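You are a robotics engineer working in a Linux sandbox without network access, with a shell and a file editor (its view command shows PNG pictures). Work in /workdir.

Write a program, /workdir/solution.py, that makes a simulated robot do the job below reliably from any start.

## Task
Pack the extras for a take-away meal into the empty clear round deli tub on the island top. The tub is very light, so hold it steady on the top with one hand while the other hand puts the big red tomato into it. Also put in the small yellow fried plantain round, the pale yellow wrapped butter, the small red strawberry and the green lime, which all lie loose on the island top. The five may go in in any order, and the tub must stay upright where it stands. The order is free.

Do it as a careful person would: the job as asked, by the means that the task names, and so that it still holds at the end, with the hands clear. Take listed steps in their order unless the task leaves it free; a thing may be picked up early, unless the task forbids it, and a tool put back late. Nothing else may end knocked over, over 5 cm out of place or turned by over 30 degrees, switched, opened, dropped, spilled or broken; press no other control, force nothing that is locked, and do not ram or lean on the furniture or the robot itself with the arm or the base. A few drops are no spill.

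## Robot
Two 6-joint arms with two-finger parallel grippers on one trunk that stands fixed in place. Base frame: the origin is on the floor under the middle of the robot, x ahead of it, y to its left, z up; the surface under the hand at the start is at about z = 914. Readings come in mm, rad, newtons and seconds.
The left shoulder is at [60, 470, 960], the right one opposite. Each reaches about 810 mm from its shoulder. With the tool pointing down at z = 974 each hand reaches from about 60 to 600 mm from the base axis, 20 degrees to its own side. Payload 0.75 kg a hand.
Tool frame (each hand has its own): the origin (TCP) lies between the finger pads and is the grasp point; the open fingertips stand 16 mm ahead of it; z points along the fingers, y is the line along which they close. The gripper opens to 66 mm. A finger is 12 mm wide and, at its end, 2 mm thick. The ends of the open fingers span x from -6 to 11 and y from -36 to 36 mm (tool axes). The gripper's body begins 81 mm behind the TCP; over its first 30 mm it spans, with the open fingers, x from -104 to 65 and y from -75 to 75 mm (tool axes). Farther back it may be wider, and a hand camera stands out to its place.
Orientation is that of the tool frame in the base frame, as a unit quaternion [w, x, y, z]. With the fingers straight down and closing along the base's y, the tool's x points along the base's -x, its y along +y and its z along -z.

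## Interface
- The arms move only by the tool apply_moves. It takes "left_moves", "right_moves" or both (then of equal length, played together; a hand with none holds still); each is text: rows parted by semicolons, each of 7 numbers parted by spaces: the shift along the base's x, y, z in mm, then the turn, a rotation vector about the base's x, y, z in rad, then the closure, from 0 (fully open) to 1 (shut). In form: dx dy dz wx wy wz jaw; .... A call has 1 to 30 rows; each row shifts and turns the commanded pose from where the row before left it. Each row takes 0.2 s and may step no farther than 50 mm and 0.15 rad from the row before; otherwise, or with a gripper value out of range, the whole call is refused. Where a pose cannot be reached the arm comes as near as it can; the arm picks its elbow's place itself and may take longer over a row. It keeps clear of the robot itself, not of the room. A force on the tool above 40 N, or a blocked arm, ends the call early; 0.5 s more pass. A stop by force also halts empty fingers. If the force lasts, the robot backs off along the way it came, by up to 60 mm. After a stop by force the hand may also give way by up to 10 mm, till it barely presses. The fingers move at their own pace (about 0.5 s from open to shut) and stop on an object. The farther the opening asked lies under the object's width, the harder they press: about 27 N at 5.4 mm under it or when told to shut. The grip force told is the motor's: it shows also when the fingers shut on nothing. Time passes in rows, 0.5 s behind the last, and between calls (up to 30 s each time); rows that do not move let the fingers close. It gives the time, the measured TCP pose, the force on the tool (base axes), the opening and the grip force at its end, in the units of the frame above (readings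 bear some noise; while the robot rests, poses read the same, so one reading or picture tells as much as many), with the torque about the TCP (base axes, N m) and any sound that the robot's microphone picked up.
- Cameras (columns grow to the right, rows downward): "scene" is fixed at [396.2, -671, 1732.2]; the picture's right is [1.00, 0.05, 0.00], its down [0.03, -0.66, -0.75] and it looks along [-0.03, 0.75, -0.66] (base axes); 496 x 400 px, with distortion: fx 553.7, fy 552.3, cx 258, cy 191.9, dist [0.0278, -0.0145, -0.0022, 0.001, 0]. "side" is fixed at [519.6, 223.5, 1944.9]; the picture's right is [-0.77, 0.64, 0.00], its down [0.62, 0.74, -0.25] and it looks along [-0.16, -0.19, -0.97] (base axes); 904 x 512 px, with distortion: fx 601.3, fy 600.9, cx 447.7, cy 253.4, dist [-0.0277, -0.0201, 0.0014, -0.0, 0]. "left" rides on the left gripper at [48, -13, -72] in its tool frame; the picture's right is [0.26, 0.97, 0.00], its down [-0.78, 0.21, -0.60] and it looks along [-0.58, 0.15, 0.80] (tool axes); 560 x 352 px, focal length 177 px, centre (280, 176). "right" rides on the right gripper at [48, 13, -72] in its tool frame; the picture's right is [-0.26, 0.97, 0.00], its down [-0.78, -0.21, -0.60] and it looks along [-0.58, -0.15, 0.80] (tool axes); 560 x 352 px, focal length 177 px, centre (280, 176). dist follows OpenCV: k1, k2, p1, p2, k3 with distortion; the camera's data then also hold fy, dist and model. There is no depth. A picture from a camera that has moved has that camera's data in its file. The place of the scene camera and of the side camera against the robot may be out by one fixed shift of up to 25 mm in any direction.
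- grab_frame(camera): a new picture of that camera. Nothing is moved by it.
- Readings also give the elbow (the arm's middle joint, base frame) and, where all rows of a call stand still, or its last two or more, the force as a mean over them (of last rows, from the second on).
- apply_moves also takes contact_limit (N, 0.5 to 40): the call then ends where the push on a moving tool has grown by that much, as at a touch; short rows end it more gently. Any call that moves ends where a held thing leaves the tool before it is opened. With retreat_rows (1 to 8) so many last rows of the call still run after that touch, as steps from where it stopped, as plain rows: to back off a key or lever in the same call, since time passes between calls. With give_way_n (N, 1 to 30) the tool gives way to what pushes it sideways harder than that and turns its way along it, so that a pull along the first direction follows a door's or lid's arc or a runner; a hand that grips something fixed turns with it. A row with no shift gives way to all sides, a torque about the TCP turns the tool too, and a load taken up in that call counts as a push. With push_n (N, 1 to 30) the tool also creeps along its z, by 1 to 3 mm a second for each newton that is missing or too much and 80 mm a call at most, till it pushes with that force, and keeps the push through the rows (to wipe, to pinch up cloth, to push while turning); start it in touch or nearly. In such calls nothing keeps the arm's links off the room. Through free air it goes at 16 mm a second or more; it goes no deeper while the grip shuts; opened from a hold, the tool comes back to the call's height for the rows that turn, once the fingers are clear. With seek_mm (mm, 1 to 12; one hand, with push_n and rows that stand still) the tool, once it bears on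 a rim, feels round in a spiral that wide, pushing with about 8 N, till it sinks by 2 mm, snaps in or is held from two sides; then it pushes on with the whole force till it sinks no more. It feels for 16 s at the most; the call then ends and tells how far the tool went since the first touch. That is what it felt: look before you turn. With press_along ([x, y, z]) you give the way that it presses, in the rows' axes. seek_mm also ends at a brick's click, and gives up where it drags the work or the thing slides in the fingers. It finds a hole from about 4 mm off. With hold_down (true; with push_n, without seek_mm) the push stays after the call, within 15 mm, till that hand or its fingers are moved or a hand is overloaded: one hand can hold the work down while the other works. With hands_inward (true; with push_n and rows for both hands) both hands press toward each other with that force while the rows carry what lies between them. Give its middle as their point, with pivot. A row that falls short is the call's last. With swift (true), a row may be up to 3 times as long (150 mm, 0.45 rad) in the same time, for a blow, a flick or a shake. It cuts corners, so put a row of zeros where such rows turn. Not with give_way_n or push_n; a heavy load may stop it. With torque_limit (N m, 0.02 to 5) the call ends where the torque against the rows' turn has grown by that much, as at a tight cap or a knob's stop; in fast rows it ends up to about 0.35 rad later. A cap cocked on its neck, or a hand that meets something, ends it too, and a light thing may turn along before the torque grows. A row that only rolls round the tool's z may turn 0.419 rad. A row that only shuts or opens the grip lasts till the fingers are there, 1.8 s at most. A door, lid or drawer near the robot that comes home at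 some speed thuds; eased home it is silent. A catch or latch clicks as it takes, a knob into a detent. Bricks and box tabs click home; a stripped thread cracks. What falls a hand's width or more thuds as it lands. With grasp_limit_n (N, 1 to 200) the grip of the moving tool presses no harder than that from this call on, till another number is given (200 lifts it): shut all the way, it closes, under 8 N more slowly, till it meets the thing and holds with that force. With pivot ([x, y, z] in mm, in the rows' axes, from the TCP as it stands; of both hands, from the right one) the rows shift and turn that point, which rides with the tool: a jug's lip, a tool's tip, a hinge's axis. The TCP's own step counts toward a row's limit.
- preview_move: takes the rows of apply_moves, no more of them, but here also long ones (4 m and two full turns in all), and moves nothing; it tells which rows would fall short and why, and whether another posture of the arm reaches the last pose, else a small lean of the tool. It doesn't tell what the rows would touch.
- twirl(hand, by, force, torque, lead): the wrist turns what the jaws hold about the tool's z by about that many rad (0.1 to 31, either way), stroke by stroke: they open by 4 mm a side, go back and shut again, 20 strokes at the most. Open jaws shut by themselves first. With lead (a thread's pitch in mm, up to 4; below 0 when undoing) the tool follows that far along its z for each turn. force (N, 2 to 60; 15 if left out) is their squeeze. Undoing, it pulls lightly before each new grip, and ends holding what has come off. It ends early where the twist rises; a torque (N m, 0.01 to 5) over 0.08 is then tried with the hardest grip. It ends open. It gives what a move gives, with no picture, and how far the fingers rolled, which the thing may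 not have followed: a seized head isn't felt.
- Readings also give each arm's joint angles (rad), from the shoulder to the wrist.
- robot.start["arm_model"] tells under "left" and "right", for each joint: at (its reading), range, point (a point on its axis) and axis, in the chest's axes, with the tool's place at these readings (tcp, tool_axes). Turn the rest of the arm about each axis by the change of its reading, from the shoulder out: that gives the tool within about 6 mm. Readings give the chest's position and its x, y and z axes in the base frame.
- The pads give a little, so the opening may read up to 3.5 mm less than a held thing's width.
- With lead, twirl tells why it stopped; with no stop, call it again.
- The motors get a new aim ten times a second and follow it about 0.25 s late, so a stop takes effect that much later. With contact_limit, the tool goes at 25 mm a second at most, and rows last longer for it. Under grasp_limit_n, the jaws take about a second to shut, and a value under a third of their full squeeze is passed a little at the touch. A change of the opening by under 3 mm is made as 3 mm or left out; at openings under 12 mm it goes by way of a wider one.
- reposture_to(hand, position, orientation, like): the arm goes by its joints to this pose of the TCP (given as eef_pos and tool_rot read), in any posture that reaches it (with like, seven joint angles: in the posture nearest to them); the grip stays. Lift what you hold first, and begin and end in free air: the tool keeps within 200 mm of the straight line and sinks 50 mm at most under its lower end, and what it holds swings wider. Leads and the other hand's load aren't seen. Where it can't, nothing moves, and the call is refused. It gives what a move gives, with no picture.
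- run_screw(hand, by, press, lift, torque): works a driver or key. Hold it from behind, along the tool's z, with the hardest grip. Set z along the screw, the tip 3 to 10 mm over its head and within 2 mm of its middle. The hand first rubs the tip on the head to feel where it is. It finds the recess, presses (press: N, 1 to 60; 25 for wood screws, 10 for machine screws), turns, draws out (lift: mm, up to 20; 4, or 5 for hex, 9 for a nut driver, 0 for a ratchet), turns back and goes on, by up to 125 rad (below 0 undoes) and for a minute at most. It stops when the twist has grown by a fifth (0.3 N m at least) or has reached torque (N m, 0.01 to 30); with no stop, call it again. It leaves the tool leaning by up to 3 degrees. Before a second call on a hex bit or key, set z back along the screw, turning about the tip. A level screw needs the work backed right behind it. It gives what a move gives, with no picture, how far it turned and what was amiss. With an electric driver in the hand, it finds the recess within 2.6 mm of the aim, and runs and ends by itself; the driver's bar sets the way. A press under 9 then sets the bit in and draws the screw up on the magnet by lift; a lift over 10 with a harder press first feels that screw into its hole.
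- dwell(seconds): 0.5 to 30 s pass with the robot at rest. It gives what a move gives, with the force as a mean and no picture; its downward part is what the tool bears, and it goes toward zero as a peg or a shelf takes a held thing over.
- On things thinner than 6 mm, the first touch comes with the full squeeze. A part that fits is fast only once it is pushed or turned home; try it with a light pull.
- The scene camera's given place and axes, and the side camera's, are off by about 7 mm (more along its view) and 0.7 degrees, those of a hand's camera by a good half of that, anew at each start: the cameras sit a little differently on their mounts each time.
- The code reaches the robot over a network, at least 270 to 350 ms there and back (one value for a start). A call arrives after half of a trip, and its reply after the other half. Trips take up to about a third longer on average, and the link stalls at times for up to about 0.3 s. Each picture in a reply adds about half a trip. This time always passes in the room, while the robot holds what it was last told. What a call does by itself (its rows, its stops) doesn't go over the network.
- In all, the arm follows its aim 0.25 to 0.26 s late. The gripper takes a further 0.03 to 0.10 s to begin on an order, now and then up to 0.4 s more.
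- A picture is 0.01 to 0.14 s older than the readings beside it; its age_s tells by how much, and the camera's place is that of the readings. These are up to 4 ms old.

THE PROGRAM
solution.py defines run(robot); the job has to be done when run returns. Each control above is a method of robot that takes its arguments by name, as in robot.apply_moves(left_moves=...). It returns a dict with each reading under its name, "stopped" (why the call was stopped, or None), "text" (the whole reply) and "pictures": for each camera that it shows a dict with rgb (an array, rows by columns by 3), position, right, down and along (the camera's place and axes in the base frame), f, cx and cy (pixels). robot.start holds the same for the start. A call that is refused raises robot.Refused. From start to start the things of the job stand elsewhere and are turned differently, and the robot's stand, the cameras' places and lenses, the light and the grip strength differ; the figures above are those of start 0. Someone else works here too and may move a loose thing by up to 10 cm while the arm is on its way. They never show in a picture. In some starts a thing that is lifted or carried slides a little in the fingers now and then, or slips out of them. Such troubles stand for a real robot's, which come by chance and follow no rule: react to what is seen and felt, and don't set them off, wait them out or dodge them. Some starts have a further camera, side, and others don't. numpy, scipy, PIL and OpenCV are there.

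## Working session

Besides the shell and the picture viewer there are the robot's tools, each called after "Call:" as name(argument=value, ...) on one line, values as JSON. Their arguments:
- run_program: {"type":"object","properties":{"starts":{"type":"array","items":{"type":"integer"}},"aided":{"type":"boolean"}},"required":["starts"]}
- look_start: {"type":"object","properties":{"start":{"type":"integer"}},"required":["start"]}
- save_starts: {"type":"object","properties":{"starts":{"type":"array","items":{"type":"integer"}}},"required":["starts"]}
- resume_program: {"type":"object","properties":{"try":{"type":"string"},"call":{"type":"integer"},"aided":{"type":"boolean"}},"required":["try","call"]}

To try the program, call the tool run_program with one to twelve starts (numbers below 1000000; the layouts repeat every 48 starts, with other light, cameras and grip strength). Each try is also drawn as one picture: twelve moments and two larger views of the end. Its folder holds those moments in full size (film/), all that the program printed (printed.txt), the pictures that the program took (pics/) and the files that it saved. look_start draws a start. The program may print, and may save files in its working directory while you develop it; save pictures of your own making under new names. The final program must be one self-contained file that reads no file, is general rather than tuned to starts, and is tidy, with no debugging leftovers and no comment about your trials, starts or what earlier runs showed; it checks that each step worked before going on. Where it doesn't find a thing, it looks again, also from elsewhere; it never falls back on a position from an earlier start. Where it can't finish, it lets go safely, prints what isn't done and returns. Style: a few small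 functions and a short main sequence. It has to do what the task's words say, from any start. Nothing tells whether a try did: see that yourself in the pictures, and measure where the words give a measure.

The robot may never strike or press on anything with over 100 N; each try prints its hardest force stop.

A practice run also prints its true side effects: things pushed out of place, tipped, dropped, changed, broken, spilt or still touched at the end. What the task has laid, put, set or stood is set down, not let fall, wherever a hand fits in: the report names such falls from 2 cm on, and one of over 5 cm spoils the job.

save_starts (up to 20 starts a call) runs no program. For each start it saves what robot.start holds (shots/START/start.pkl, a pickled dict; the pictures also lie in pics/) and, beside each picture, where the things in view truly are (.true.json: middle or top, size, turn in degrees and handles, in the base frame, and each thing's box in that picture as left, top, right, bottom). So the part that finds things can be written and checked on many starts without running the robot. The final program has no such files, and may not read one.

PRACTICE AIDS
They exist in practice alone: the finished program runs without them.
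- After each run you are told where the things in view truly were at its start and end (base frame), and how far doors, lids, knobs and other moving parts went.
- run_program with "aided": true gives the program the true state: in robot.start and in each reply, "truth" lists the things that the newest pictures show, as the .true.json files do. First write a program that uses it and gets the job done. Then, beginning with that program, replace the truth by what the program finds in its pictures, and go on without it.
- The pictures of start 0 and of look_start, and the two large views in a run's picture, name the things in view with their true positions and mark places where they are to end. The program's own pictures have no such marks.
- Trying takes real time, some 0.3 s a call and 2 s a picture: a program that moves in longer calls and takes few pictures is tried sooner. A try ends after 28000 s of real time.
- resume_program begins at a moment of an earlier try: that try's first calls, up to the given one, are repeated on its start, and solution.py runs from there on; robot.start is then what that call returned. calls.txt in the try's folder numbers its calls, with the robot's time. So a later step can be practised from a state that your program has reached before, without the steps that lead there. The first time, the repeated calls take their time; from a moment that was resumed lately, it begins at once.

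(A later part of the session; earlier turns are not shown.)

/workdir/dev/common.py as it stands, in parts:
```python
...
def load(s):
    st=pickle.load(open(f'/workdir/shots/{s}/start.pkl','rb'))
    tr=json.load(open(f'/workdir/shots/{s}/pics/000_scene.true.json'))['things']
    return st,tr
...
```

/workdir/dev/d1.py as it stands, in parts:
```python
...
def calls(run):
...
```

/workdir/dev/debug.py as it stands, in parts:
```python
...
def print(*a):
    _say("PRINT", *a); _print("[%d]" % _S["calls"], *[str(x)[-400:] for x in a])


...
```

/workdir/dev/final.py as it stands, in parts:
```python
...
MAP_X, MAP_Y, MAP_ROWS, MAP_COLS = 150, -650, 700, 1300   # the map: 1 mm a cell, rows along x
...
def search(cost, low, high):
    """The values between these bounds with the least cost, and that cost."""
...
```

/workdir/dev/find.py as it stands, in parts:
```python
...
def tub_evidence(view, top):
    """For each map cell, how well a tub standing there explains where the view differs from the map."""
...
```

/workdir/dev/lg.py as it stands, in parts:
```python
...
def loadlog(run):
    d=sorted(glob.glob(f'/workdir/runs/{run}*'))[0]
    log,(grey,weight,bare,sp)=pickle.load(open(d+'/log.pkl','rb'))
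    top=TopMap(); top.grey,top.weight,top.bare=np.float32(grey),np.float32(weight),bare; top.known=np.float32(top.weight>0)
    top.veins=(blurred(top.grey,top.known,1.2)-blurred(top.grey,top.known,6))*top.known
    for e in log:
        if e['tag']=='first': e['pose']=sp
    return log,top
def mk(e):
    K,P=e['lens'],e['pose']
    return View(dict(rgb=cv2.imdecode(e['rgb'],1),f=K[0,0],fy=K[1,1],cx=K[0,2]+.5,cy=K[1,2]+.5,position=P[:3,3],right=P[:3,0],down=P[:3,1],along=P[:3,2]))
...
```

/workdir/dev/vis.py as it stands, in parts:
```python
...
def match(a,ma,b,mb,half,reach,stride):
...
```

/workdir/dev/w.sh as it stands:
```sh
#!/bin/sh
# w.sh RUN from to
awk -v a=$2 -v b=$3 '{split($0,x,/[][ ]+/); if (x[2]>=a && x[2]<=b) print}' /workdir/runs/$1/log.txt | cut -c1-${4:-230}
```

```bash
cd /workdir/dev; cat > e4.py <<'E'
# tub during the hold
import pickle,sys,glob,re,numpy as np
for run in sorted(sum([glob.glob('/workdir/runs/'+a+'*') for a in sys.argv[1:]],[]),key=lambda r:(r.split('_')[0],int(r.split('start')[1]))):
    start,C=pickle.load(open(run+'/calls.pkl','rb'))
    L=open(run+'/log.txt').read().split('\n')
    num=lambda l:int(re.match(r'\[ *(\d+)',l).group(1))
    i=[k for k,l in enumerate(L) if '-- hold_tub' in l][-1]; holder=L[i].split()[-2]
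    j=[k for k in range(i,len(L)) if '-- put_in' in L[k]][0]; e=[k for k in range(j,len(L)) if 'check_packed' in L[k]][0]
    r=[k for k in range(j,e) if 'lowered' in L[k]][-1]
    press=any('push_n' in c[1] for c in C)
    P=lambda n:np.array(C[n-1][3]['deli tub']['centre']); t=lambda n:C[n-1][3]['deli tub']['tilt']
    p0=P(num(L[i])); out='%-6s %s %s '%(run.split('/')[-1][1:].replace('start',''),holder[0],'press' if press else 'pinch')
    for name,n in (('held',num(L[j])),('low',num(L[r])),('open',num(L[r])+1),('free',num(L[e]))):
        out+='| %s d%3.0f z%2.0f t%d '%(name,np.linalg.norm((P(n)-p0)[:2]),P(n)[2]-953,t(n))
    out+='| in hold moved %2.0f'%max(np.linalg.norm((P(n)-P(num(L[j])))[:2]) for n in range(num(L[j]),num(L[r])+3))
    c=C[num(L[r])][2]
    print(out,'w %.1f gf %.0f'%(c[holder+'_gripper_width'],c[holder+'_grasp_force']), 'fall %.0f'%(C[num(L[r])-1][3]['tomato']['centre'][2]-C[num(L[e])-1][3]['tomato']['centre'][2]))
E
python3 e4.py 019 020 021
```

```text
19_0   r press | held d  2 z 0 t0 | low d  2 z 0 t0 | open d  3 z 0 t0 | free d  3 z 0 t0 | in hold moved  1 w 66.0 gf 0 fall 26
19_1   l pinch | held d  6 z 4 t5 | low d  6 z 0 t0 | open d  4 z 0 t0 | free d  4 z 0 t0 | in hold moved  2 w 4.2 gf 3 fall 37
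19_3   r pinch | held d 10 z 5 t7 | low d 10 z 0 t0 | open d  9 z 0 t0 | free d  8 z 0 t0 | in hold moved  3 w 2.9 gf 3 fall 45
19_4   r pinch | held d  4 z 3 t4 | low d  6 z 0 t0 | open d  6 z 0 t0 | free d  6 z 0 t0 | in hold moved  2 w 8.1 gf 19 fall 44
19_5   r pinch | held d  8 z 4 t5 | low d  9 z 0 t0 | open d  8 z 0 t0 | free d  8 z 0 t0 | in hold moved  5 w 4.6 gf 6 fall 49
19_6   r pinch | held d  6 z 2 t1 | low d  8 z 1 t0 | open d  7 z 0 t0 | free d  7 z 0 t0 | in hold moved  2 w 7.4 gf 5 fall 52
19_17  r press | held d  1 z 0 t0 | low d  1 z 0 t0 | open d  1 z 0 t0 | free d  1 z 0 t0 | in hold moved  0 w 66.0 gf 0 fall 33
19_20  r pinch | held d  4 z 2 t2 | low d  8 z 2 t2 | open d  7 z 1 t1 | free d  7 z 0 t0 | in hold moved  5 w 2.3 gf 6 fall 52
20_1   l pinch | held d  5 z 3 t4 | low d  5 z 0 t0 | open d  4 z 0 t0 | free d  4 z 0 t0 | in hold moved  1 w 4.6 gf 4 fall 42
20_5   r pinch | held d  5 z 2 t3 | low d  4 z 0 t0 | open d  4 z 0 t0 | free d  4 z 0 t0 | in hold moved  3 w 2.7 gf 4 fall 45
20_6   r pinch | held d  7 z 2 t2 | low d  7 z 2 t2 | open d  7 z 0 t0 | free d  7 z 0 t0 | in hold moved  1 w 3.3 gf 6 fall 47
20_7   l pinch | held d  6 z 4 t5 | low d  5 z 0 t0 | open d  2 z 0 t0 | free d  3 z 0 t0 | in hold moved  4 w 3.5 gf 5 fall 47
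20_9   r pinch | held d  6 z 4 t6 | low d  6 z 0 t0 | open d  6 z 0 t0 | free d  6 z 0 t0 | in hold moved  4 w 6.4 gf 19 fall 50
20_11  l pinch | held d  8 z 4 t5 | low d  5 z 0 t0 | open d  3 z 0 t0 | free d  2 z 0 t0 | in hold moved  8 w 3.0 gf 4 fall 46
20_13  l pinch | held d  4 z 2 t3 | low d  6 z 0 t0 | open d  6 z 0 t0 | free d  5 z 0 t0 | in hold moved  4 w 8.8 gf 5 fall 41
20_21  r press | held d  0 z 0 t0 | low d  1 z-1 t0 | open d  1 z-1 t0 | free d  1 z 0 t0 | in hold moved  1 w 66.0 gf 0 fall 26
20_23  r pinch | held d  8 z 2 t2 | low d  8 z 0 t0 | open d  6 z 0 t0 | free d  7 z 0 t0 | in hold moved  2 w 2.3 gf 7 fall 49
20_33  r pinch | held d  7 z 1 t1 | low d  6 z 0 t0 | open d  6 z 0 t0 | free d  7 z 0 t0 | in hold moved  1 w 1.8 gf 19 fall 48
20_34  r pinch | held d  6 z 3 t3 | low d  8 z 0 t0 | open d  8 z 0 t0 | free d  9 z 0 t0 | in hold moved  2 w 2.1 gf 14 fall 49
20_36  r pinch | held d  5 z 4 t5 | low d  4 z 0 t0 | open d  2 z 0 t0 | free d  1 z 0 t0 | in hold moved  6 w 3.2 gf 3 fall 48
21_10  r pinch | held d  4 z 4 t4 | low d  3 z 2 t2 | open d  3 z 0 t0 | free d  4 z 0 t0 | in hold moved  2 w 2.4 gf 6 fall 39
21_12  r pinch | held d  2 z 2 t2 | low d  3 z 1 t1 | open d  4 z 0 t0 | free d  4 z 0 t0 | in hold moved  3 w 5.0 gf 6 fall 41
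21_14  r pinch | held d  7 z 3 t4 | low d  8 z 0 t0 | open d  7 z 0 t0 | free d  7 z 0 t0 | in hold moved  2 w 2.5 gf 5 fall 48
21_16  r pinch | held d  2 z 1 t0 | low d  2 z 0 t0 | open d  2 z 0 t0 | free d  3 z 0 t0 | in hold moved  2 w 8.0 gf 6 fall 41
21_18  r pinch | held d  6 z 1 t2 | low d  7 z 2 t2 | open d  6 z 1 t1 | free d  6 z 0 t0 | in hold moved  1 w 2.4 gf 7 fall 46
21_19  r pinch | held d  4 z 1 t1 | low d  5 z 1 t1 | open d  5 z 0 t0 | free d  5 z 0 t0 | in hold moved  1 w 2.5 gf 6 fall 42
21_22  r pinch | held d  8 z 3 t3 | low d  8 z 2 t2 | open d  7 z 2 t2 | free d  8 z 0 t0 | in hold moved  1 w 2.2 gf 16 fall 40
21_24  l pinch | held d 10 z 3 t3 | low d  3 z 0 t0 | open d  2 z 0 t0 | free d  2 z 0 t0 | in hold moved 13 w 2.8 gf 4 fall 40
21_25  r pinch | held d  5 z 3 t3 | low d  6 z 1 t0 | open d  6 z 0 t0 | free d  6 z 0 t0 | in hold moved  1 w 5.4 gf 4 fall 48
21_26  r pinch | held d  3 z 2 t2 | low d  3 z 1 t1 | open d  3 z 1 t1 | free d  3 z 0 t0 | in hold moved  2 w 7.5 gf 13 fall 47
21_27  r pinch | held d  0 z 0 t0 | low d  0 z 0 t0 | open d  1 z 0 t0 | free d  1 z 0 t0 | in hold moved  1 w 65.9 gf 0 fall 26
21_28  r pinch | held d  5 z 4 t5 | low d  6 z 0 t0 | open d  6 z 0 t0 | free d  6 z 0 t0 | in hold moved  2 w 5.3 gf 4 fall 60
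```

```bash
cd /workdir/dev; cat > e5.py <<'E'
import pickle,sys,glob,re,numpy as np
np.set_printoptions(precision=0,suppress=True,linewidth=220)
for run in sorted(sum([glob.glob('/workdir/runs/'+a+'*') for a in sys.argv[1:]],[]),key=lambda r:(r.split('_')[0],int(r.split('start')[1]))):
    start,C=pickle.load(open(run+'/calls.pkl','rb'))
    L=open(run+'/log.txt').read().split('\n')
    num=lambda l:int(re.match(r'\[ *(\d+)',l).group(1))
    i=[k for k,l in enumerate(L) if '-- hold_tub' in l][-1]; holder=L[i].split()[-2]
    j=[k for k in range(i,len(L)) if '-- put_in' in L[k]][0]
    if not any('jaw' in l and '0.0 ->' in l for l in L[i:j]): continue
    n=num(L[j]); T=lambda n,k='deli tub':np.array(C[n-1][3][k]['centre'])
    lo=[l for l in L[i:j] if 'lowered' in l][-1]
    hand=np.array(C[n-1][2][holder+'_eef_pos']); u=(hand-T(n-3))[:2]; u/=np.linalg.norm(u)
    s=(T(n-3,'strawberry')-T(n-3))[:2]@u
    out='%-6s %s berry side %3.0f '%(run.split('/')[-1][1:].replace('start',''),holder[0],s)
    for k in (n-2,n-1,n,n+2,n+4): out+='| out%3.0f z%2.0f t%d bz%2.0f '%((T(k)-T(n-3))[:2]@u,T(k)[2]-953,C[k-1][3]['deli tub']['tilt'],T(k,'strawberry')[2]-T(n-3,'strawberry')[2])
    print(out,re.search(r'ang (\[.*?\])',lo).group(1),'hand dz %.1f'%(hand[2]-C[n-2][2][holder+'_eef_pos'][2]))
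E
python3 e5.py 019 020 021
```

```text
19_1   l berry side  27 | out  0 z 0 t0 bz 0 | out  0 z 0 t0 bz 0 | out  4 z 4 t5 bz 3 | out  4 z 4 t5 bz 3 | out  4 z 4 t5 bz 3  [ 23. -59. -60.] hand dz 0.5
19_3   r berry side  16 | out  0 z 0 t0 bz 0 | out  1 z 0 t0 bz 1 | out  2 z 5 t7 bz 6 | out  3 z 5 t6 bz 4 | out  2 z 4 t5 bz 4  [54. 34. 23.] hand dz 0.7
19_4   r berry side  -3 | out  0 z 0 t0 bz 0 | out  0 z 0 t0 bz 0 | out  3 z 3 t4 bz 3 | out  3 z 3 t4 bz 3 | out  3 z 3 t4 bz 3  [-13.  62. -69.] hand dz 1.6
19_5   r berry side  25 | out  0 z 0 t0 bz 0 | out  0 z 0 t0 bz 0 | out -0 z 4 t5 bz 2 | out -0 z 4 t5 bz 2 | out  0 z 4 t4 bz 2  [30. 54. 52.] hand dz -1.5
19_6   r berry side -27 | out  0 z 0 t0 bz 0 | out  0 z 0 t0 bz 0 | out -1 z 2 t1 bz 1 | out -0 z 2 t1 bz 1 | out -2 z 2 t1 bz 1  [12. 57. 68.] hand dz -0.4
19_20  r berry side -10 | out  0 z 0 t0 bz 0 | out  0 z 0 t0 bz 0 | out  3 z 2 t2 bz 0 | out  4 z 3 t3 bz 0 | out  3 z 3 t3 bz 1  [ -0.  63. -81.] hand dz 4.0
20_1   l berry side  27 | out  0 z 0 t0 bz 0 | out  0 z 0 t0 bz 0 | out  3 z 3 t4 bz 2 | out  3 z 3 t4 bz 2 | out  3 z 3 t4 bz 2  [ 23. -57. -59.] hand dz 0.1
20_5   r berry side  21 | out  0 z 0 t0 bz 0 | out  0 z 0 t0 bz 0 | out  4 z 2 t3 bz 2 | out  4 z 2 t2 bz 2 | out  4 z 2 t2 bz 2  [23. 50. 56.] hand dz -3.0
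20_6   r berry side  -6 | out  0 z 0 t0 bz 0 | out  0 z 0 t0 bz 0 | out -1 z 2 t2 bz 2 | out -1 z 2 t2 bz 2 | out -1 z 2 t2 bz 2  [19. 60. 63.] hand dz -0.8
20_7   l berry side  19 | out  0 z 0 t0 bz 0 | out  0 z 0 t0 bz 0 | out  4 z 4 t5 bz 2 | out  4 z 4 t5 bz 1 | out  3 z 3 t4 bz 1  [ 36. -51. -46.] hand dz -0.2
20_9   r berry side  28 | out  0 z 0 t0 bz 0 | out  0 z 0 t0 bz 0 | out  3 z 4 t6 bz 3 | out  3 z 4 t5 bz 3 | out  3 z 4 t5 bz 3  [33. 54. 49.] hand dz 0.2
20_11  l berry side  28 | out  0 z 0 t0 bz 0 | out  0 z 0 t0 bz 0 | out  2 z 4 t5 bz 2 | out  2 z 4 t5 bz 2 | out  2 z 3 t3 bz 1  [ 30. -56. -53.] hand dz 0.4
20_13  l berry side  28 | out  0 z 0 t0 bz 0 | out  0 z 0 t0 bz 0 | out -1 z 2 t3 bz-1 | out -1 z 2 t3 bz-1 | out -1 z 1 t0 bz-1  [ 27. -57. -55.] hand dz -0.5
20_23  r berry side  11 | out  0 z 0 t0 bz 0 | out  0 z 0 t0 bz 0 | out  0 z 2 t2 bz 2 | out  0 z 2 t2 bz 2 | out  0 z 2 t2 bz 2  [15. 60. 67.] hand dz -0.9
20_33  r berry side -13 | out  0 z 0 t0 bz 0 | out  0 z 0 t0 bz 0 | out  4 z 1 t1 bz 3 | out  4 z 2 t1 bz 3 | out  4 z 2 t1 bz 3  [  32.   48. -133.] hand dz -0.2
20_34  r berry side   2 | out  0 z 0 t0 bz 0 | out  0 z 0 t0 bz 0 | out  2 z 3 t3 bz-1 | out  2 z 3 t3 bz-3 | out  2 z 2 t3 bz-3  [27. 51. 53.] hand dz -0.6
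20_36  r berry side  15 | out  0 z 0 t0 bz 0 | out  0 z 0 t0 bz 0 | out  3 z 4 t5 bz 1 | out  3 z 4 t5 bz 1 | out  3 z 3 t4 bz 1  [44. 45. 37.] hand dz -1.0
21_10  r berry side  18 | out  0 z 0 t0 bz 0 | out  0 z 0 t0 bz 0 | out  4 z 4 t4 bz 5 | out  5 z 3 t4 bz 3 | out  5 z 3 t4 bz 3  [  25.   55. -123.] hand dz 0.2
21_12  r berry side  26 | out  0 z 0 t0 bz 0 | out  0 z 0 t0 bz 0 | out  1 z 2 t2 bz 3 | out  1 z 2 t2 bz 2 | out  1 z 2 t2 bz 2  [33. 51. 48.] hand dz -0.3
21_14  r berry side  27 | out  0 z 0 t0 bz 0 | out  0 z 0 t0 bz 0 | out -0 z 3 t4 bz 1 | out -0 z 3 t3 bz 1 | out -0 z 3 t3 bz 1  [25. 55. 57.] hand dz -1.6
21_16  r berry side  26 | out  0 z 0 t0 bz 0 | out  0 z 0 t0 bz 0 | out -1 z 1 t0 bz 1 | out -1 z 1 t0 bz 1 | out -1 z 1 t0 bz 1  [  28.   45. -132.] hand dz -4.1
21_18  r berry side   8 | out  0 z 0 t0 bz 0 | out  0 z 0 t0 bz 0 | out  5 z 1 t2 bz 2 | out  5 z 2 t2 bz 0 | out  5 z 2 t2 bz 0  [  19.   59. -117.] hand dz 0.5
21_19  r berry side -25 | out  0 z 0 t0 bz 0 | out  0 z 0 t0 bz 0 | out  4 z 1 t1 bz 1 | out  5 z 1 t1 bz 1 | out  5 z 1 t1 bz 2  [  3.  62. -84.] hand dz 1.3
21_22  r berry side -11 | out  0 z 0 t0 bz 0 | out  0 z 0 t0 bz 0 | out -2 z 3 t3 bz 5 | out -2 z 3 t3 bz 4 | out -2 z 3 t3 bz 5  [43. 47. 57.] hand dz 0.0
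21_24  l berry side  -9 | out  0 z 0 t0 bz 0 | out  0 z 0 t0 bz 0 | out -0 z 3 t3 bz 2 | out -0 z 3 t3 bz 2 | out  0 z 1 t1 bz 1  [ -17.  -57. -116.] hand dz 0.1
21_25  r berry side  23 | out  0 z 0 t0 bz 0 | out  0 z 0 t0 bz 0 | out  3 z 3 t3 bz 2 | out  3 z 3 t3 bz 2 | out  3 z 3 t3 bz 2  [34. 40. 40.] hand dz -3.5
21_26  r berry side  19 | out  0 z 0 t0 bz 0 | out  0 z 0 t0 bz 0 | out  2 z 2 t2 bz 1 | out  3 z 2 t1 bz 2 | out  3 z 2 t1 bz 2  [ -3.  61. -97.] hand dz 0.5
21_28  r berry side  26 | out  0 z 0 t0 bz 0 | out  0 z 0 t0 bz 0 | out  1 z 4 t5 bz 2 | out  2 z 4 t4 bz 2 | out  2 z 4 t4 bz 2  [45. 42. 34.] hand dz 1.0
```

```bash
cd /workdir/dev; cat d9.py; python3 d9.py '0*' 2>/dev/null | grep MOVED | python3 -c "
import sys,re,numpy as np
for l in sys.stdin:
    m=re.match(r'(\S+) (\d+) MOVED (.*?) \[(.*?)\] -> \[(.*?)\] hands \[(.*?)\]',l)
    a,b,h=(np.array(m.group(k).split(),float) for k in (4,5,6))
    if np.linalg.norm((a-b)[:2])>25 and abs(a[2]-b[2])<3 and a[2]<955: print(m.group(1),m.group(2),m.group(3),a,b,h)
"
```

```text
# things that move with no hand near, and slides in the hand
import pickle,sys,glob,numpy as np
from scipy.spatial.transform import Rotation as R
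np.set_printoptions(precision=0,suppress=True,linewidth=200)
for run in sorted(glob.glob('/workdir/runs/'+sys.argv[1])):
    try: start,C=pickle.load(open(run+'/calls.pkl','rb'))
    except Exception as e: continue
    last={}; hands=None; n_moves=0
    for i,(n,k,r,T) in enumerate(C):
        if 'left_eef_pos' not in r: continue
        H=[(np.array(r[s+'_eef_pos']),R.from_quat(np.roll(r[s+'_tool_rot'],-1)).as_matrix(),r[s+'_gripper_width'],r[s+'_grasp_force']) for s in('left','right')]
        for name,t in T.items():
            c=np.array(t['centre'])
            if name in last and hands:
                d=[min(np.linalg.norm(h[0]-last[name]),np.linalg.norm(g[0]-c)) for h,g in zip(hands,H)]
                if np.linalg.norm(c-last[name])>10 and min(d)>60: print(run[-11:],i+1,'MOVED',name,last[name],'->',c,'hands',np.array(d),[h[0] for h in H])
                for h,g in zip(hands,H):
                    if np.linalg.norm(h[0]-last[name])<30 and h[3]>1.5 and name!='deli tub' and 'grasp_limit_n' not in k and np.linalg.norm(h[0]-g[0])>1:
                        n_moves+=1
                        a,b=(last[name]-h[0])@h[1],(c-g[0])@g[1]
                        if np.linalg.norm(a-b)>7 and not (name=='butter' and h[3]<5.5): print(run[-11:],i+1,'slid',name,a,'->',b,'w',h[2],g[2],'f',h[3],'z %.0f -> %.0f'%(h[0][2]-914,g[0][2]-914),'X' if r['stopped'] else '')
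            last[name]=c
        hands=H
    print(run[-11:],'calls',len(C),'carry moves',n_moves)
/015_start2 85 strawberry [460.  64. 932.] [439.  41. 933.] [73. 76.]
/015_start8 75 strawberry [504.  28. 930.] [492.  53. 930.] [241.  77.]
/015_start8 136 deli tub [513.  40. 953.] [547. 118. 953.] [436. 126.]
/015_start8 136 tomato [524.  29. 949.] [551. 104. 949.] [450. 124.]
/015_start8 136 strawberry [488.  33. 930.] [522. 125. 930.] [427. 139.]
/016_start3 169 plantain [368.  31. 928.] [412. -17. 928.] [ 71. 471.]
/016_start3 170 plantain [412. -17. 928.] [430. -36. 928.] [ 71. 460.]
/019_start1 90 butter [ 397. -216.  945.] [ 358. -173.  945.] [628.  86.]
019_start17 89 butter [439. -51. 945.] [449.  12. 945.] [ 87. 440.]
019_start20 85 strawberry [595.  29. 930.] [562.  17. 930.] [272.  78.]
/020_start1 73 strawberry [499. -48. 932.] [478. -29. 934.] [70. 83.]
020_start11 88 butter [ 279. -122.  945.] [ 309. -186.  945.] [573.  96.]
020_start23 71 strawberry [500.   8. 932.] [513. -17. 930.] [70. 78.]
/020_start5 108 butter [ 436. -146.  945.] [ 512. -131.  945.] [614. 101.]
021_start27 96 butter [489.  -8. 945.] [443.  23. 945.] [462.  82.]
```

```bash
cd /workdir/dev; ./w.sh 015_start8 120 145 200 | grep -v "moved err"; python3 - <<'E'
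import pickle,numpy as np
start,C=pickle.load(open('/workdir/runs/015_start8/calls.pkl','rb'))
for i in range(130,139):
    n,k,r,T=C[i]; print(i+1,n,r.get('left_eef_pos'),r.get('right_eef_pos'),T['deli tub']['centre'],T['deli tub']['yaw'],r.get('stopped'))
E
for s in 019_start1 019_start17 020_start11 020_start5 021_start27; do grep -h "follow\|PRINT" ../runs/$s/log.txt | awk '$0~/PRINT/ || $0~/moved [1-9][0-9]/' | sed "s/^/$s /" | cut -c1-130; done
```

```text
[120 207s]    look right jump [ 0.7  1.  -0.8] [-0.7 -2.3 -0.2]
[122 210s]    look right jump [0.4 0.1 2.2] [ 0.2  0.2 -0.6]
[124 213s]    look right jump [ 0.9 -4.  -1. ] [0.3 0.9 0.6]
[126 216s]    tub moved 1.0 [-3. -3.] tilt (0, 121.0, [513.0, 40.0, 953.0]) ['5.7/6.5', '6.3/7.4', '6.3/7.3', '0.0/4.7', '1.9/5.4', '3.1/6.3', '0.0/4.3']
[126 216s] tub [510.  37.] err [-3. -3.] tilt 0 | stra IN[-14. -11.  17.]true[-25.  -7.  16.] | toma IN[10. -9. 37.]true[ 11. -11.  35.] | butt e[-4. -2. -5.] | lime e[ 0. -1.  1.] | plan e[-1. -2. -0
[126 216s] == pack butter
[126 216s] -- pick right butter
[128 223s]    look right jump [-0.6  4.  -0.7] [0.  1.7 0.1]
[129 223s]    follow butter moved 2.9 agree 0.89 [-1.8 -2.1 -3.4]
[132 229s]    lowered right [ -41.9 -213.9   35.6] ang [ 0.  0. 55.] err [-0.   1.5  1.9] [-0.2  0.4 -0.2] F 11
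[133 231s]    jaw right 0.0 -> 47.5 3.6
[134 233s] -- put_in right 
[137 237s]    look right jump [-4.3  2.9 -0.6] [-1.4 -2.2 -1.7]
[138 237s]    tub moved 5.4 [-32. -84.] tilt (0, 90.0, [547.0, 119.0, 953.0]) ['3.8/4.9', '3.0/6.4']
[142 244s]    lowered right [-15.3  15.9  87. ] ang [31. 34. 24.] err [-0.1  0.3 -3.2] [-0.   0.1 -0.4] F 25 load [-13.7  19.4  77.3] true [-57. -65.  68.]
[143 246s]    jaw right 50.8 -> 50.9 0.1
131 apply_moves [291.2, 421.8, 1132.6] [466.7, -175.4, 964.1] [513.0, 40.0, 953.0] 121.0 None
132 apply_moves [291.1, 421.8, 1132.6] [466.7, -174.7, 953.8] [513.0, 40.0, 953.0] 121.0 None
133 apply_moves [291.1, 421.9, 1132.7] [466.8, -175.1, 950.9] [513.0, 40.0, 953.0] 121.0 None
134 apply_moves [291.1, 421.9, 1132.7] [467.2, -175.2, 981.5] [513.0, 40.0, 953.0] 121.0 None
135 apply_moves [291.0, 421.9, 1132.8] [466.5, -175.6, 1036.3] [513.0, 40.0, 953.0] 121.0 None
136 apply_moves [291.0, 421.9, 1132.9] [490.9, 52.2, 1044.6] [547.0, 118.0, 953.0] 90.0 None
137 grab_frame None None [547.0, 119.0, 953.0] 90.0 None
138 grab_frame None None [547.0, 119.0, 953.0] 90.0 None
139 apply_moves [290.9, 422.0, 1133.0] [504.2, 47.3, 1021.9] [558.0, 125.0, 953.0] 91.0 None
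019_start1 [ 92 169s]    follow butter moved 55.9 agree 0.70 [-0.6 -2.2 -3.9]
019_start17 [ 91 169s]    follow butter moved 82.0 agree 0.84 [-1.7 -4.7 -3.4]
020_start11 [ 90 174s]    follow butter moved 67.9 agree 0.86 [-1.8  6.  -2.9]
020_start5 [111 203s]    follow butter moved 81.4 agree 0.86 [ 4.6  2.3 -3.5]
021_start27 [ 78 134s] PRINT Not done: the other hand does not reach the tub to steady it.
021_start27 [ 98 170s]    follow butter moved 50.7 agree 0.87 [-4.2 -5.6 -2.8]
```

```bash
cd /workdir/dev; python3 - <<'E'
import pickle,numpy as np
start,C=pickle.load(open('/workdir/runs/015_start8/calls.pkl','rb'))
for i in range(132,139):
    n,k,r,T=C[i]; print(i+1,T['butter']['centre'],T['butter']['tilt'],T['butter']['foot_top_z'],r.get('right_gripper_width'))
E
python3 - <<'E'
# clearance of carried food over the rim and over the heap at the end of travel moves, recent runs
import pickle,glob,numpy as np
for name,h in (('butter',31),('tomato',25),('lime',21),('plantain',17),('strawberry',13)):
    out=[]
    for run in sorted(glob.glob('/workdir/runs/02[01]*')):
        start,C=pickle.load(open(run+'/calls.pkl','rb'))
        for a,b in zip(C,C[1:]):
            if name not in a[3]: continue
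            p,q=np.array(a[3][name]['centre']),np.array(b[3][name]['centre']); t=np.array(b[3]['deli tub']['centre'])
            if np.linalg.norm((p-t)[:2])>90 and np.linalg.norm((q-t)[:2])<60: out.append(min(p[2],q[2])-h-992)
    print(name,np.sort(out))
E
```

```text
133 [467.0, -175.0, 945.0] 0 [914.0, 976.0] 47.5
134 [466.0, -175.0, 966.0] 36 [917.0, 1015.0] 45.2
135 [465.0, -175.0, 1021.0] 36 [972.0, 1070.0] 45.2
136 [492.0, 65.0, 1026.0] 28 [978.0, 1074.0] 45.2
137 [492.0, 66.0, 1027.0] 28 [978.0, 1075.0] None
138 [492.0, 66.0, 1027.0] 29 [978.0, 1075.0] None
139 [503.0, 60.0, 1003.0] 25 [956.0, 1050.0] 44.8
butter [ 6. 20. 20. 26. 27. 27. 27. 28. 28. 28. 28. 29. 30. 30. 30. 30. 31. 31.
 33. 34. 34. 37. 38. 40.]
tomato [22. 24. 25. 25. 26. 26. 26. 26. 26. 27. 27. 28. 29. 29. 30. 30. 31. 31.
 31. 32. 32. 32. 33. 35.]
lime [20. 23. 24. 26. 26. 27. 27. 28. 29. 30. 31. 32. 35. 35. 35. 36. 39. 40.
 41. 42. 46. 47. 48. 48.]
plantain [23. 29. 31. 32. 33. 33. 34. 34. 35. 36. 39. 39. 39. 40. 42. 44. 44. 45.
 46. 48. 48. 48. 51. 54.]
strawberry [22. 22. 24. 24. 24. 25. 25. 26. 26. 26. 27. 27. 28. 28. 29. 29. 29. 29.
 29. 29. 30. 30. 32. 32.]
```

```bash
cd /workdir/dev; python3 - <<'E'
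import glob,re,numpy as np
np.set_printoptions(precision=1,suppress=True,linewidth=200)
R={}
for run in sorted(glob.glob('/workdir/runs/02[01]*')):
    step=None; food=None
    for l in open(run+'/log.txt'):
        m=re.search(r'\] (--|==) (\w+) ?(\w*) ?(\w*)',l)
        if m:
            step=m.group(2)
            if step=='pack': food=m.group(3)
        if 'tub moved' in l:
            ev=np.array(re.findall(r"'(-?[\d.]+)/([\d.]+)'",l),float); err=np.array(re.search(r'moved [\d.]+ \[(.*?)\]',l).group(1).split(),float)
            R.setdefault((step,food if step!='survey' else ''),[]).append((ev[:,0].sum(),np.linalg.norm(err),ev[0,0],ev[-1,0],*err))
for k,v in R.items():
    v=np.array(v); print(k,len(v),'sum',np.percentile(v[:,0],[0,10,50,100]),'err',np.percentile(v[:,1],[50,90,100]),'hand',np.median(v[:,2]),'scene',np.median(v[:,3]),'mean err',v[:,4:].mean(0))
E
```

```text
('survey', '') 53 sum [ 7.4 15.  23.1 43.8] err [3.2 6.3 7.3] hand 5.2 scene 0.0 mean err [-1.  -0.3]
('put_in', 'strawberry') 24 sum [ 5.5  7.1 10.1 16.4] err [2.9 5.8 9.1] hand 3.4 scene 6.15 mean err [-0.7 -0.4]
('check_packed', 'strawberry') 24 sum [11.2 13.9 16.6 23.8] err [3.2 6.9 9.2] hand 9.45 scene 7.3 mean err [-0.5 -0.9]
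('hold_tub', 'tomato') 23 sum [ 5.1  7.   8.2 13.7] err [3.2 7.3 9.2] hand 3.1 scene 5.0 mean err [ 0.2 -0.7]
('check_packed', 'tomato') 24 sum [ 8.3  9.3 14.3 21. ] err [3.2 6.  8.2] hand 8.0 scene 5.75 mean err [-0.2 -0.2]
('put_in', 'butter') 24 sum [ 3.2  6.5 10.4 19. ] err [3.1 5.1 8.6] hand 4.2 scene 4.9 mean err [-0.2 -0.3]
('check_packed', 'butter') 24 sum [ 5.1  6.7 11.4 17.9] err [ 3.3  6.9 15.6] hand 6.75 scene 4.45 mean err [-0.5  0.1]
('put_in', 'lime') 25 sum [ 3.6  5.   8.9 12.8] err [3.6 5.5 9.1] hand 3.8 scene 4.3 mean err [-0.4 -0.6]
('check_packed', 'lime') 24 sum [ 3.3  5.6  9.2 19.3] err [3.4 7.  8.1] hand 6.7 scene 3.2 mean err [-0.4 -0.8]
('put_in', 'plantain') 25 sum [ 3.7  4.   8.1 13.7] err [ 4.2  7.6 10.4] hand 3.4 scene 4.1 mean err [-0.2 -0.3]
('check_packed', 'plantain') 24 sum [ 3.4  4.8  8.1 12.9] err [ 3.4  7.2 10.4] hand 5.6 scene 2.7 mean err [ 0.2 -0.9]
('put_in', 'tomato') 1 sum [7.1 7.1 7.1 7.1] err [4.1 4.1 4.1] hand 1.5 scene 5.6 mean err [-4.  1.]
```

```bash
cd /workdir/dev; cat q8.py | head -30; cat lg.py | head -30
```

```text
exec(open('lg.py').read())
for run in sorted(sum([glob.glob('/workdir/runs/'+a+'*') for a in sys.argv[1:]],[])):
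    try: log,top=loadlog(run.split('/')[-1])
    except Exception: continue
    out=[]
    for a,b in zip(log,log[1:]):
        if not(a['tag']!='scene' and b['tag']=='scene' and b['call']==a['call']+1): continue
        t=b['truth']['butter']; c=np.array(t['centre'])
        if np.linalg.norm(a['pose'][:2,3]-c[:2])>130 or c[2]>952 or np.linalg.norm(c[:2]-b['tub'])<60 or any(h[2] for h in a['hands']): continue
        h=a['hands'][a['tag']=='right'][0]
        if np.linalg.norm(h[:2,3]-c[:2])>30: continue
        f=menu()[2]; f.tries=2; f.frame=pose(c+[3,3,0],np.eye(3)); f.find([mk(a),mk(b)],b['tub']); F=f.frame
        if F is None: continue
        out.append('%d tilt%d %s %.1f/%.1f e%s y%.0f'%(a['call'],t['tilt'],'UP' if abs(F[2,2])>.7 else 'LY',min(f.cost[:2]),min(f.cost[2:]),np.round(F[:2,3]-c[:2]),(np.degrees(np.arctan2(F[1,1],F[0,1]))-t['yaw']+90)%180-90))
    print(run[-11:],*out,sep=' | ')
exec(open('/workdir/dev/core.py').read()+open('/workdir/dev/find.py').read()+open('/workdir/dev/plan.py').read())
import pickle,time,glob,sys
np.set_printoptions(precision=1,suppress=True,linewidth=200)
def loadlog(run):
    d=sorted(glob.glob(f'/workdir/runs/{run}*'))[0]
    log,(grey,weight,bare,sp)=pickle.load(open(d+'/log.pkl','rb'))
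    top=TopMap(); top.grey,top.weight,top.bare=np.float32(grey),np.float32(weight),bare; top.known=np.float32(top.weight>0)
    top.veins=(blurred(top.grey,top.known,1.2)-blurred(top.grey,top.known,6))*top.known
    for e in log:
        if e['tag']=='first': e['pose']=sp
    return log,top
def mk(e):
    K,P=e['lens'],e['pose']
    return View(dict(rgb=cv2.imdecode(e['rgb'],1),f=K[0,0],fy=K[1,1],cx=K[0,2]+.5,cy=K[1,2]+.5,position=P[:3,3],right=P[:3,0],down=P[:3,1],along=P[:3,2]))
def montage(ims,nc,name='/tmp/m.png'):
    H=max(i.shape[0] for i in ims); W=max(i.shape[1] for i in ims)
    ims=[np.pad(i,((0,H-i.shape[0]),(0,W-i.shape[1]),(0,0))) for i in ims]
    while len(ims)%nc: ims.append(ims[0]*0)
    cv2.imwrite(name,np.vstack([np.hstack(ims[i:i+nc]) for i in range(0,len(ims),nc)])[:,:,::-1])
```

```bash
cd /workdir/dev; cat > q9.py <<'E'
exec(open('lg.py').read())
import re
x, y = np.ogrid[MAP_X:MAP_X + MAP_ROWS, MAP_Y:MAP_Y + MAP_COLS]
R={}; rng=np.random.default_rng(0)
for run in sorted(glob.glob('/workdir/runs/02[01]*')):
    log,top=loadlog(run.split('/')[-1])
    L=open(run+'/log.txt').read().split('\n'); step=food=None; want={}
    for l in L:
        m=re.search(r'\] (--|==) (\w+) ?(\w*) ?(\w*)',l)
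        if m:
            step=m.group(2)
            if step=='pack': food=m.group(3)
        if 'tub moved' in l and step in('put_in','hold_tub'): want[int(re.match(r'\[ *(\d+)',l).group(1))]=food
    for a,b in zip(log,log[1:]):
        if b['call'] in want and b['tag']=='scene':
            e=tub_evidence(mk(a),top)+tub_evidence(mk(b),top); t=b['tub']
            def margin(t):
                d=np.hypot(x-t[0],y-t[1]); return e[(d>25)&(d<115)].max()-e[d<=25].max()
            an=rng.uniform(0,7,4); r=rng.uniform(50,90,4)
            R.setdefault(want[b['call']],[]).append([margin(t)]+[margin(t+rr*np.array([np.cos(q),np.sin(q)])) for q,rr in zip(an,r)])
for k,v in R.items():
    v=np.array(v); print(k,'still',np.sort(v[:,0])[-8:],'moved',np.percentile(v[:,1:],[5,10,25,50,75]))
E
python3 q9.py
```

```text
strawberry still [-3.6 -3.4 -3.3 -3.3 -2.7 -1.9 -1.8 -0.7] moved [2.5 3.9 5.3 7.2 8.8]
tomato still [-3.  -3.  -2.5 -2.5 -2.3 -2.2 -0.5  0.3] moved [3.  3.6 4.6 5.4 6.6]
butter still [-3.6 -3.5 -2.9 -2.9 -2.1 -1.9 -0.8  0.5] moved [1.8 2.7 5.2 6.9 9.2]
lime still [-1.5 -1.2 -1.1 -1.  -1.  -0.4 -0.2  2.5] moved [1.4 2.3 3.8 5.3 7. ]
plantain still [-1.5 -1.3 -0.6  0.3  0.4  0.6  0.7  1.1] moved [2.  2.3 3.4 4.7 6.7]
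```

```bash
cd /workdir/dev; mkdir -p old4; cp core.py find.py plan.py job.py old4/; awk 'length>120{print FILENAME":"FNR": "length}' core.py find.py plan.py job.py | tr '\n' ' '; python3 -m pyflakes final.py 2>&1 | head; ./w.sh 021_start28 108 128 200
```

```text
core.py:110: 122 core.py:181: 121 core.py:306: 121 core.py:335: 124 core.py:401: 124 find.py:111: 121 find.py:147: 131 plan.py:54: 130 plan.py:61: 125 plan.py:63: 142 plan.py:143: 137 plan.py:158: 145 job.py:40: 132 job.py:75: 122 job.py:173: 132 job.py:263: 124 
python3.13: No module named pyflakes
[108 196s]    look right jump [ 2.8 -1.9 -0.1] [-3.7 -0.4  1.2]
[109 196s]    tub moved 8.1 [ 4. -6.] tilt (0, -153.0, [526.0, 59.0, 953.0]) ['7.6/7.6', '3.3/4.8']
[109 196s] tub [530.  53.] err [ 4. -6.] tilt 0 | stra IN[  9. -22.  12.]true[ 12. -27.  17.] | toma IN[ 8. 10. 34.]true[ 8. 13. 28.] | butt e[-0. -5. -4.] | lime e[ 0. -9.  1.] | plan e[ 4. -3.  0.]
[109 196s] == pack butter
[109 196s] -- pick left butter
[113 210s]    look left jump [-3.2  1.4  4.1] [ 1.6  7.6 -0.8]
[114 210s]    follow butter moved 2.1 agree 0.90 [ 1.8 -5.5 -3.1]
[115 214s]      moved err [-0.5 -1.5  2.1] slack [ 1.  1. -1. -1. -1.  1.]
[116 214s]    between 0.89
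[117 216s]      moved err [-1.9  0.6 -4.8] slack [ 0.4  0.   1.   1.  -1.  -1. ]
[118 217s]      moved err [-1.5 -0.4  3.1] slack [ 0.3  0.   1.   1.  -1.  -1. ]
[119 218s]      moved err [1.6 1.1 2.5] slack [ 0.6  0.   1.   0.9 -1.  -1. ]
[120 220s]      moved err [0.8 0.9 3.1] slack [ 1.  0.  1.  1. -1. -1.]
[121 221s]      moved err [0.9 0.4 8.6] slack [ 1.  0.  1.  1. -1. -1.]
[122 222s]      moved err [1.1 0.6 2.2] slack [ 1.   0.   1.  -1.   0.5  1. ]
[123 223s]    lowered left [-152.6 -230.8   27.3] ang [ 15. -50. 105.] err [-0.9  1.6  9.4] [-4.1 -2.8  1.8] F 11
[123 223s] PRINT Setback: the fingers do not get round the butter
[123 223s] == free_hands
[125 226s]      moved err [-1.3 -0.9 -7. ] slack [ 0.2  0.  -1.  -1.   1.   1. ]
```

```bash
cd /workdir/dev; ./w.sh 021_start19 135 156 200
```

```text
[136 228s]    look left jump [-0.5 -2.7  6.3] [-3.   0.3 -0.5]
[137 228s]    tub moved 2.2 [-2. -1.] tilt (0, -64.0, [449.0, 124.0, 953.0]) ['5.8/6.4', '2.8/5.6']
[137 228s] tub [447. 123.] err [-2. -1.] tilt 0 | stra IN[25. -3. 15.]true[ 24. -14.  17.] | toma IN[-5.  7. 33.]true[-7. 11. 28.] | butt IN[ -4. -16.  67.]true[ -4. -22.  77.] | lime e[-5.  1.  1.] |
[137 228s] == pack lime
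[137 228s] -- pick left lime
[139 237s]    look left jump [ 7.1  4.  -3.7] [ 1.6 -1.6 -1.6]
[140 237s]    follow lime moved 0.5 agree 0.83 [-4.4  1.6  1. ]
[141 240s]      moved err [-1.   0.5 -6.4] slack [ 1.   1.   1.   1.  -0.1 -1. ]
[142 240s]    between 0.90
[143 242s]      moved err [ 0.6 -2.2  8.3] slack [ 0.4  0.   1.  -1.  -1.   1. ]
[144 243s]      moved err [-0.4 -0.9  0. ] slack [-0.1  0.   1.   1.   1.  -1. ]
[145 245s]      moved err [1.  1.  1.1] slack [-1.  0.  1. -1. -1.  1.]
[146 246s]      moved err [0.5 0.1 0.4] slack [-0.9  0.   1.  -1.  -1.   1. ]
[146 246s]    lowered left [ -55.6 -311.1   25.4] ang [ 30. -51. -59.] err [0.5 0.1 0.4] [-1.5 -0.7 -0.5] F 18
[147 248s]    jaw left 0.0 -> 43.1 7.3
[148 250s]      moved err [ 1.1 -0.3  1.1] slack [ 0.1  0.  -1.   1.   1.  -1. ]
[148 250s] -- put_in left 
[149 252s] STOPPED stopped in row 3 (left hand): the force on the tool passed its limit at 40 N (the readings are from after the stop); the commanded pose is now the mea ([385.4, -195.6, 997.7], [3.4,
[150 253s] STOPPED stopped in row 4 (left hand): the force on the tool passed its limit at 40 N (the readings are from after the stop); the commanded pose is now the mea ([386.3, -193.4, 1019.7], [-7.
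[153 260s]    look left jump [-7.1 -3.4  1.6] [-1.3  1.4  1.8]
[154 260s]    tub moved 3.6 [ 0. -4.] tilt (0, -64.0, [449.0, 124.0, 953.0]) ['1.1/3.4', '4.6/5.4']
[155 264s]      moved err [ 0.9 -0.5 -2.3] slack [-1.  1.  1. -1. -1.  1.]
[156 265s]      moved err [ 1.8  1.1 -2.1] slack [-0.7  0.   1.  -1.  -1.   1. ]
```

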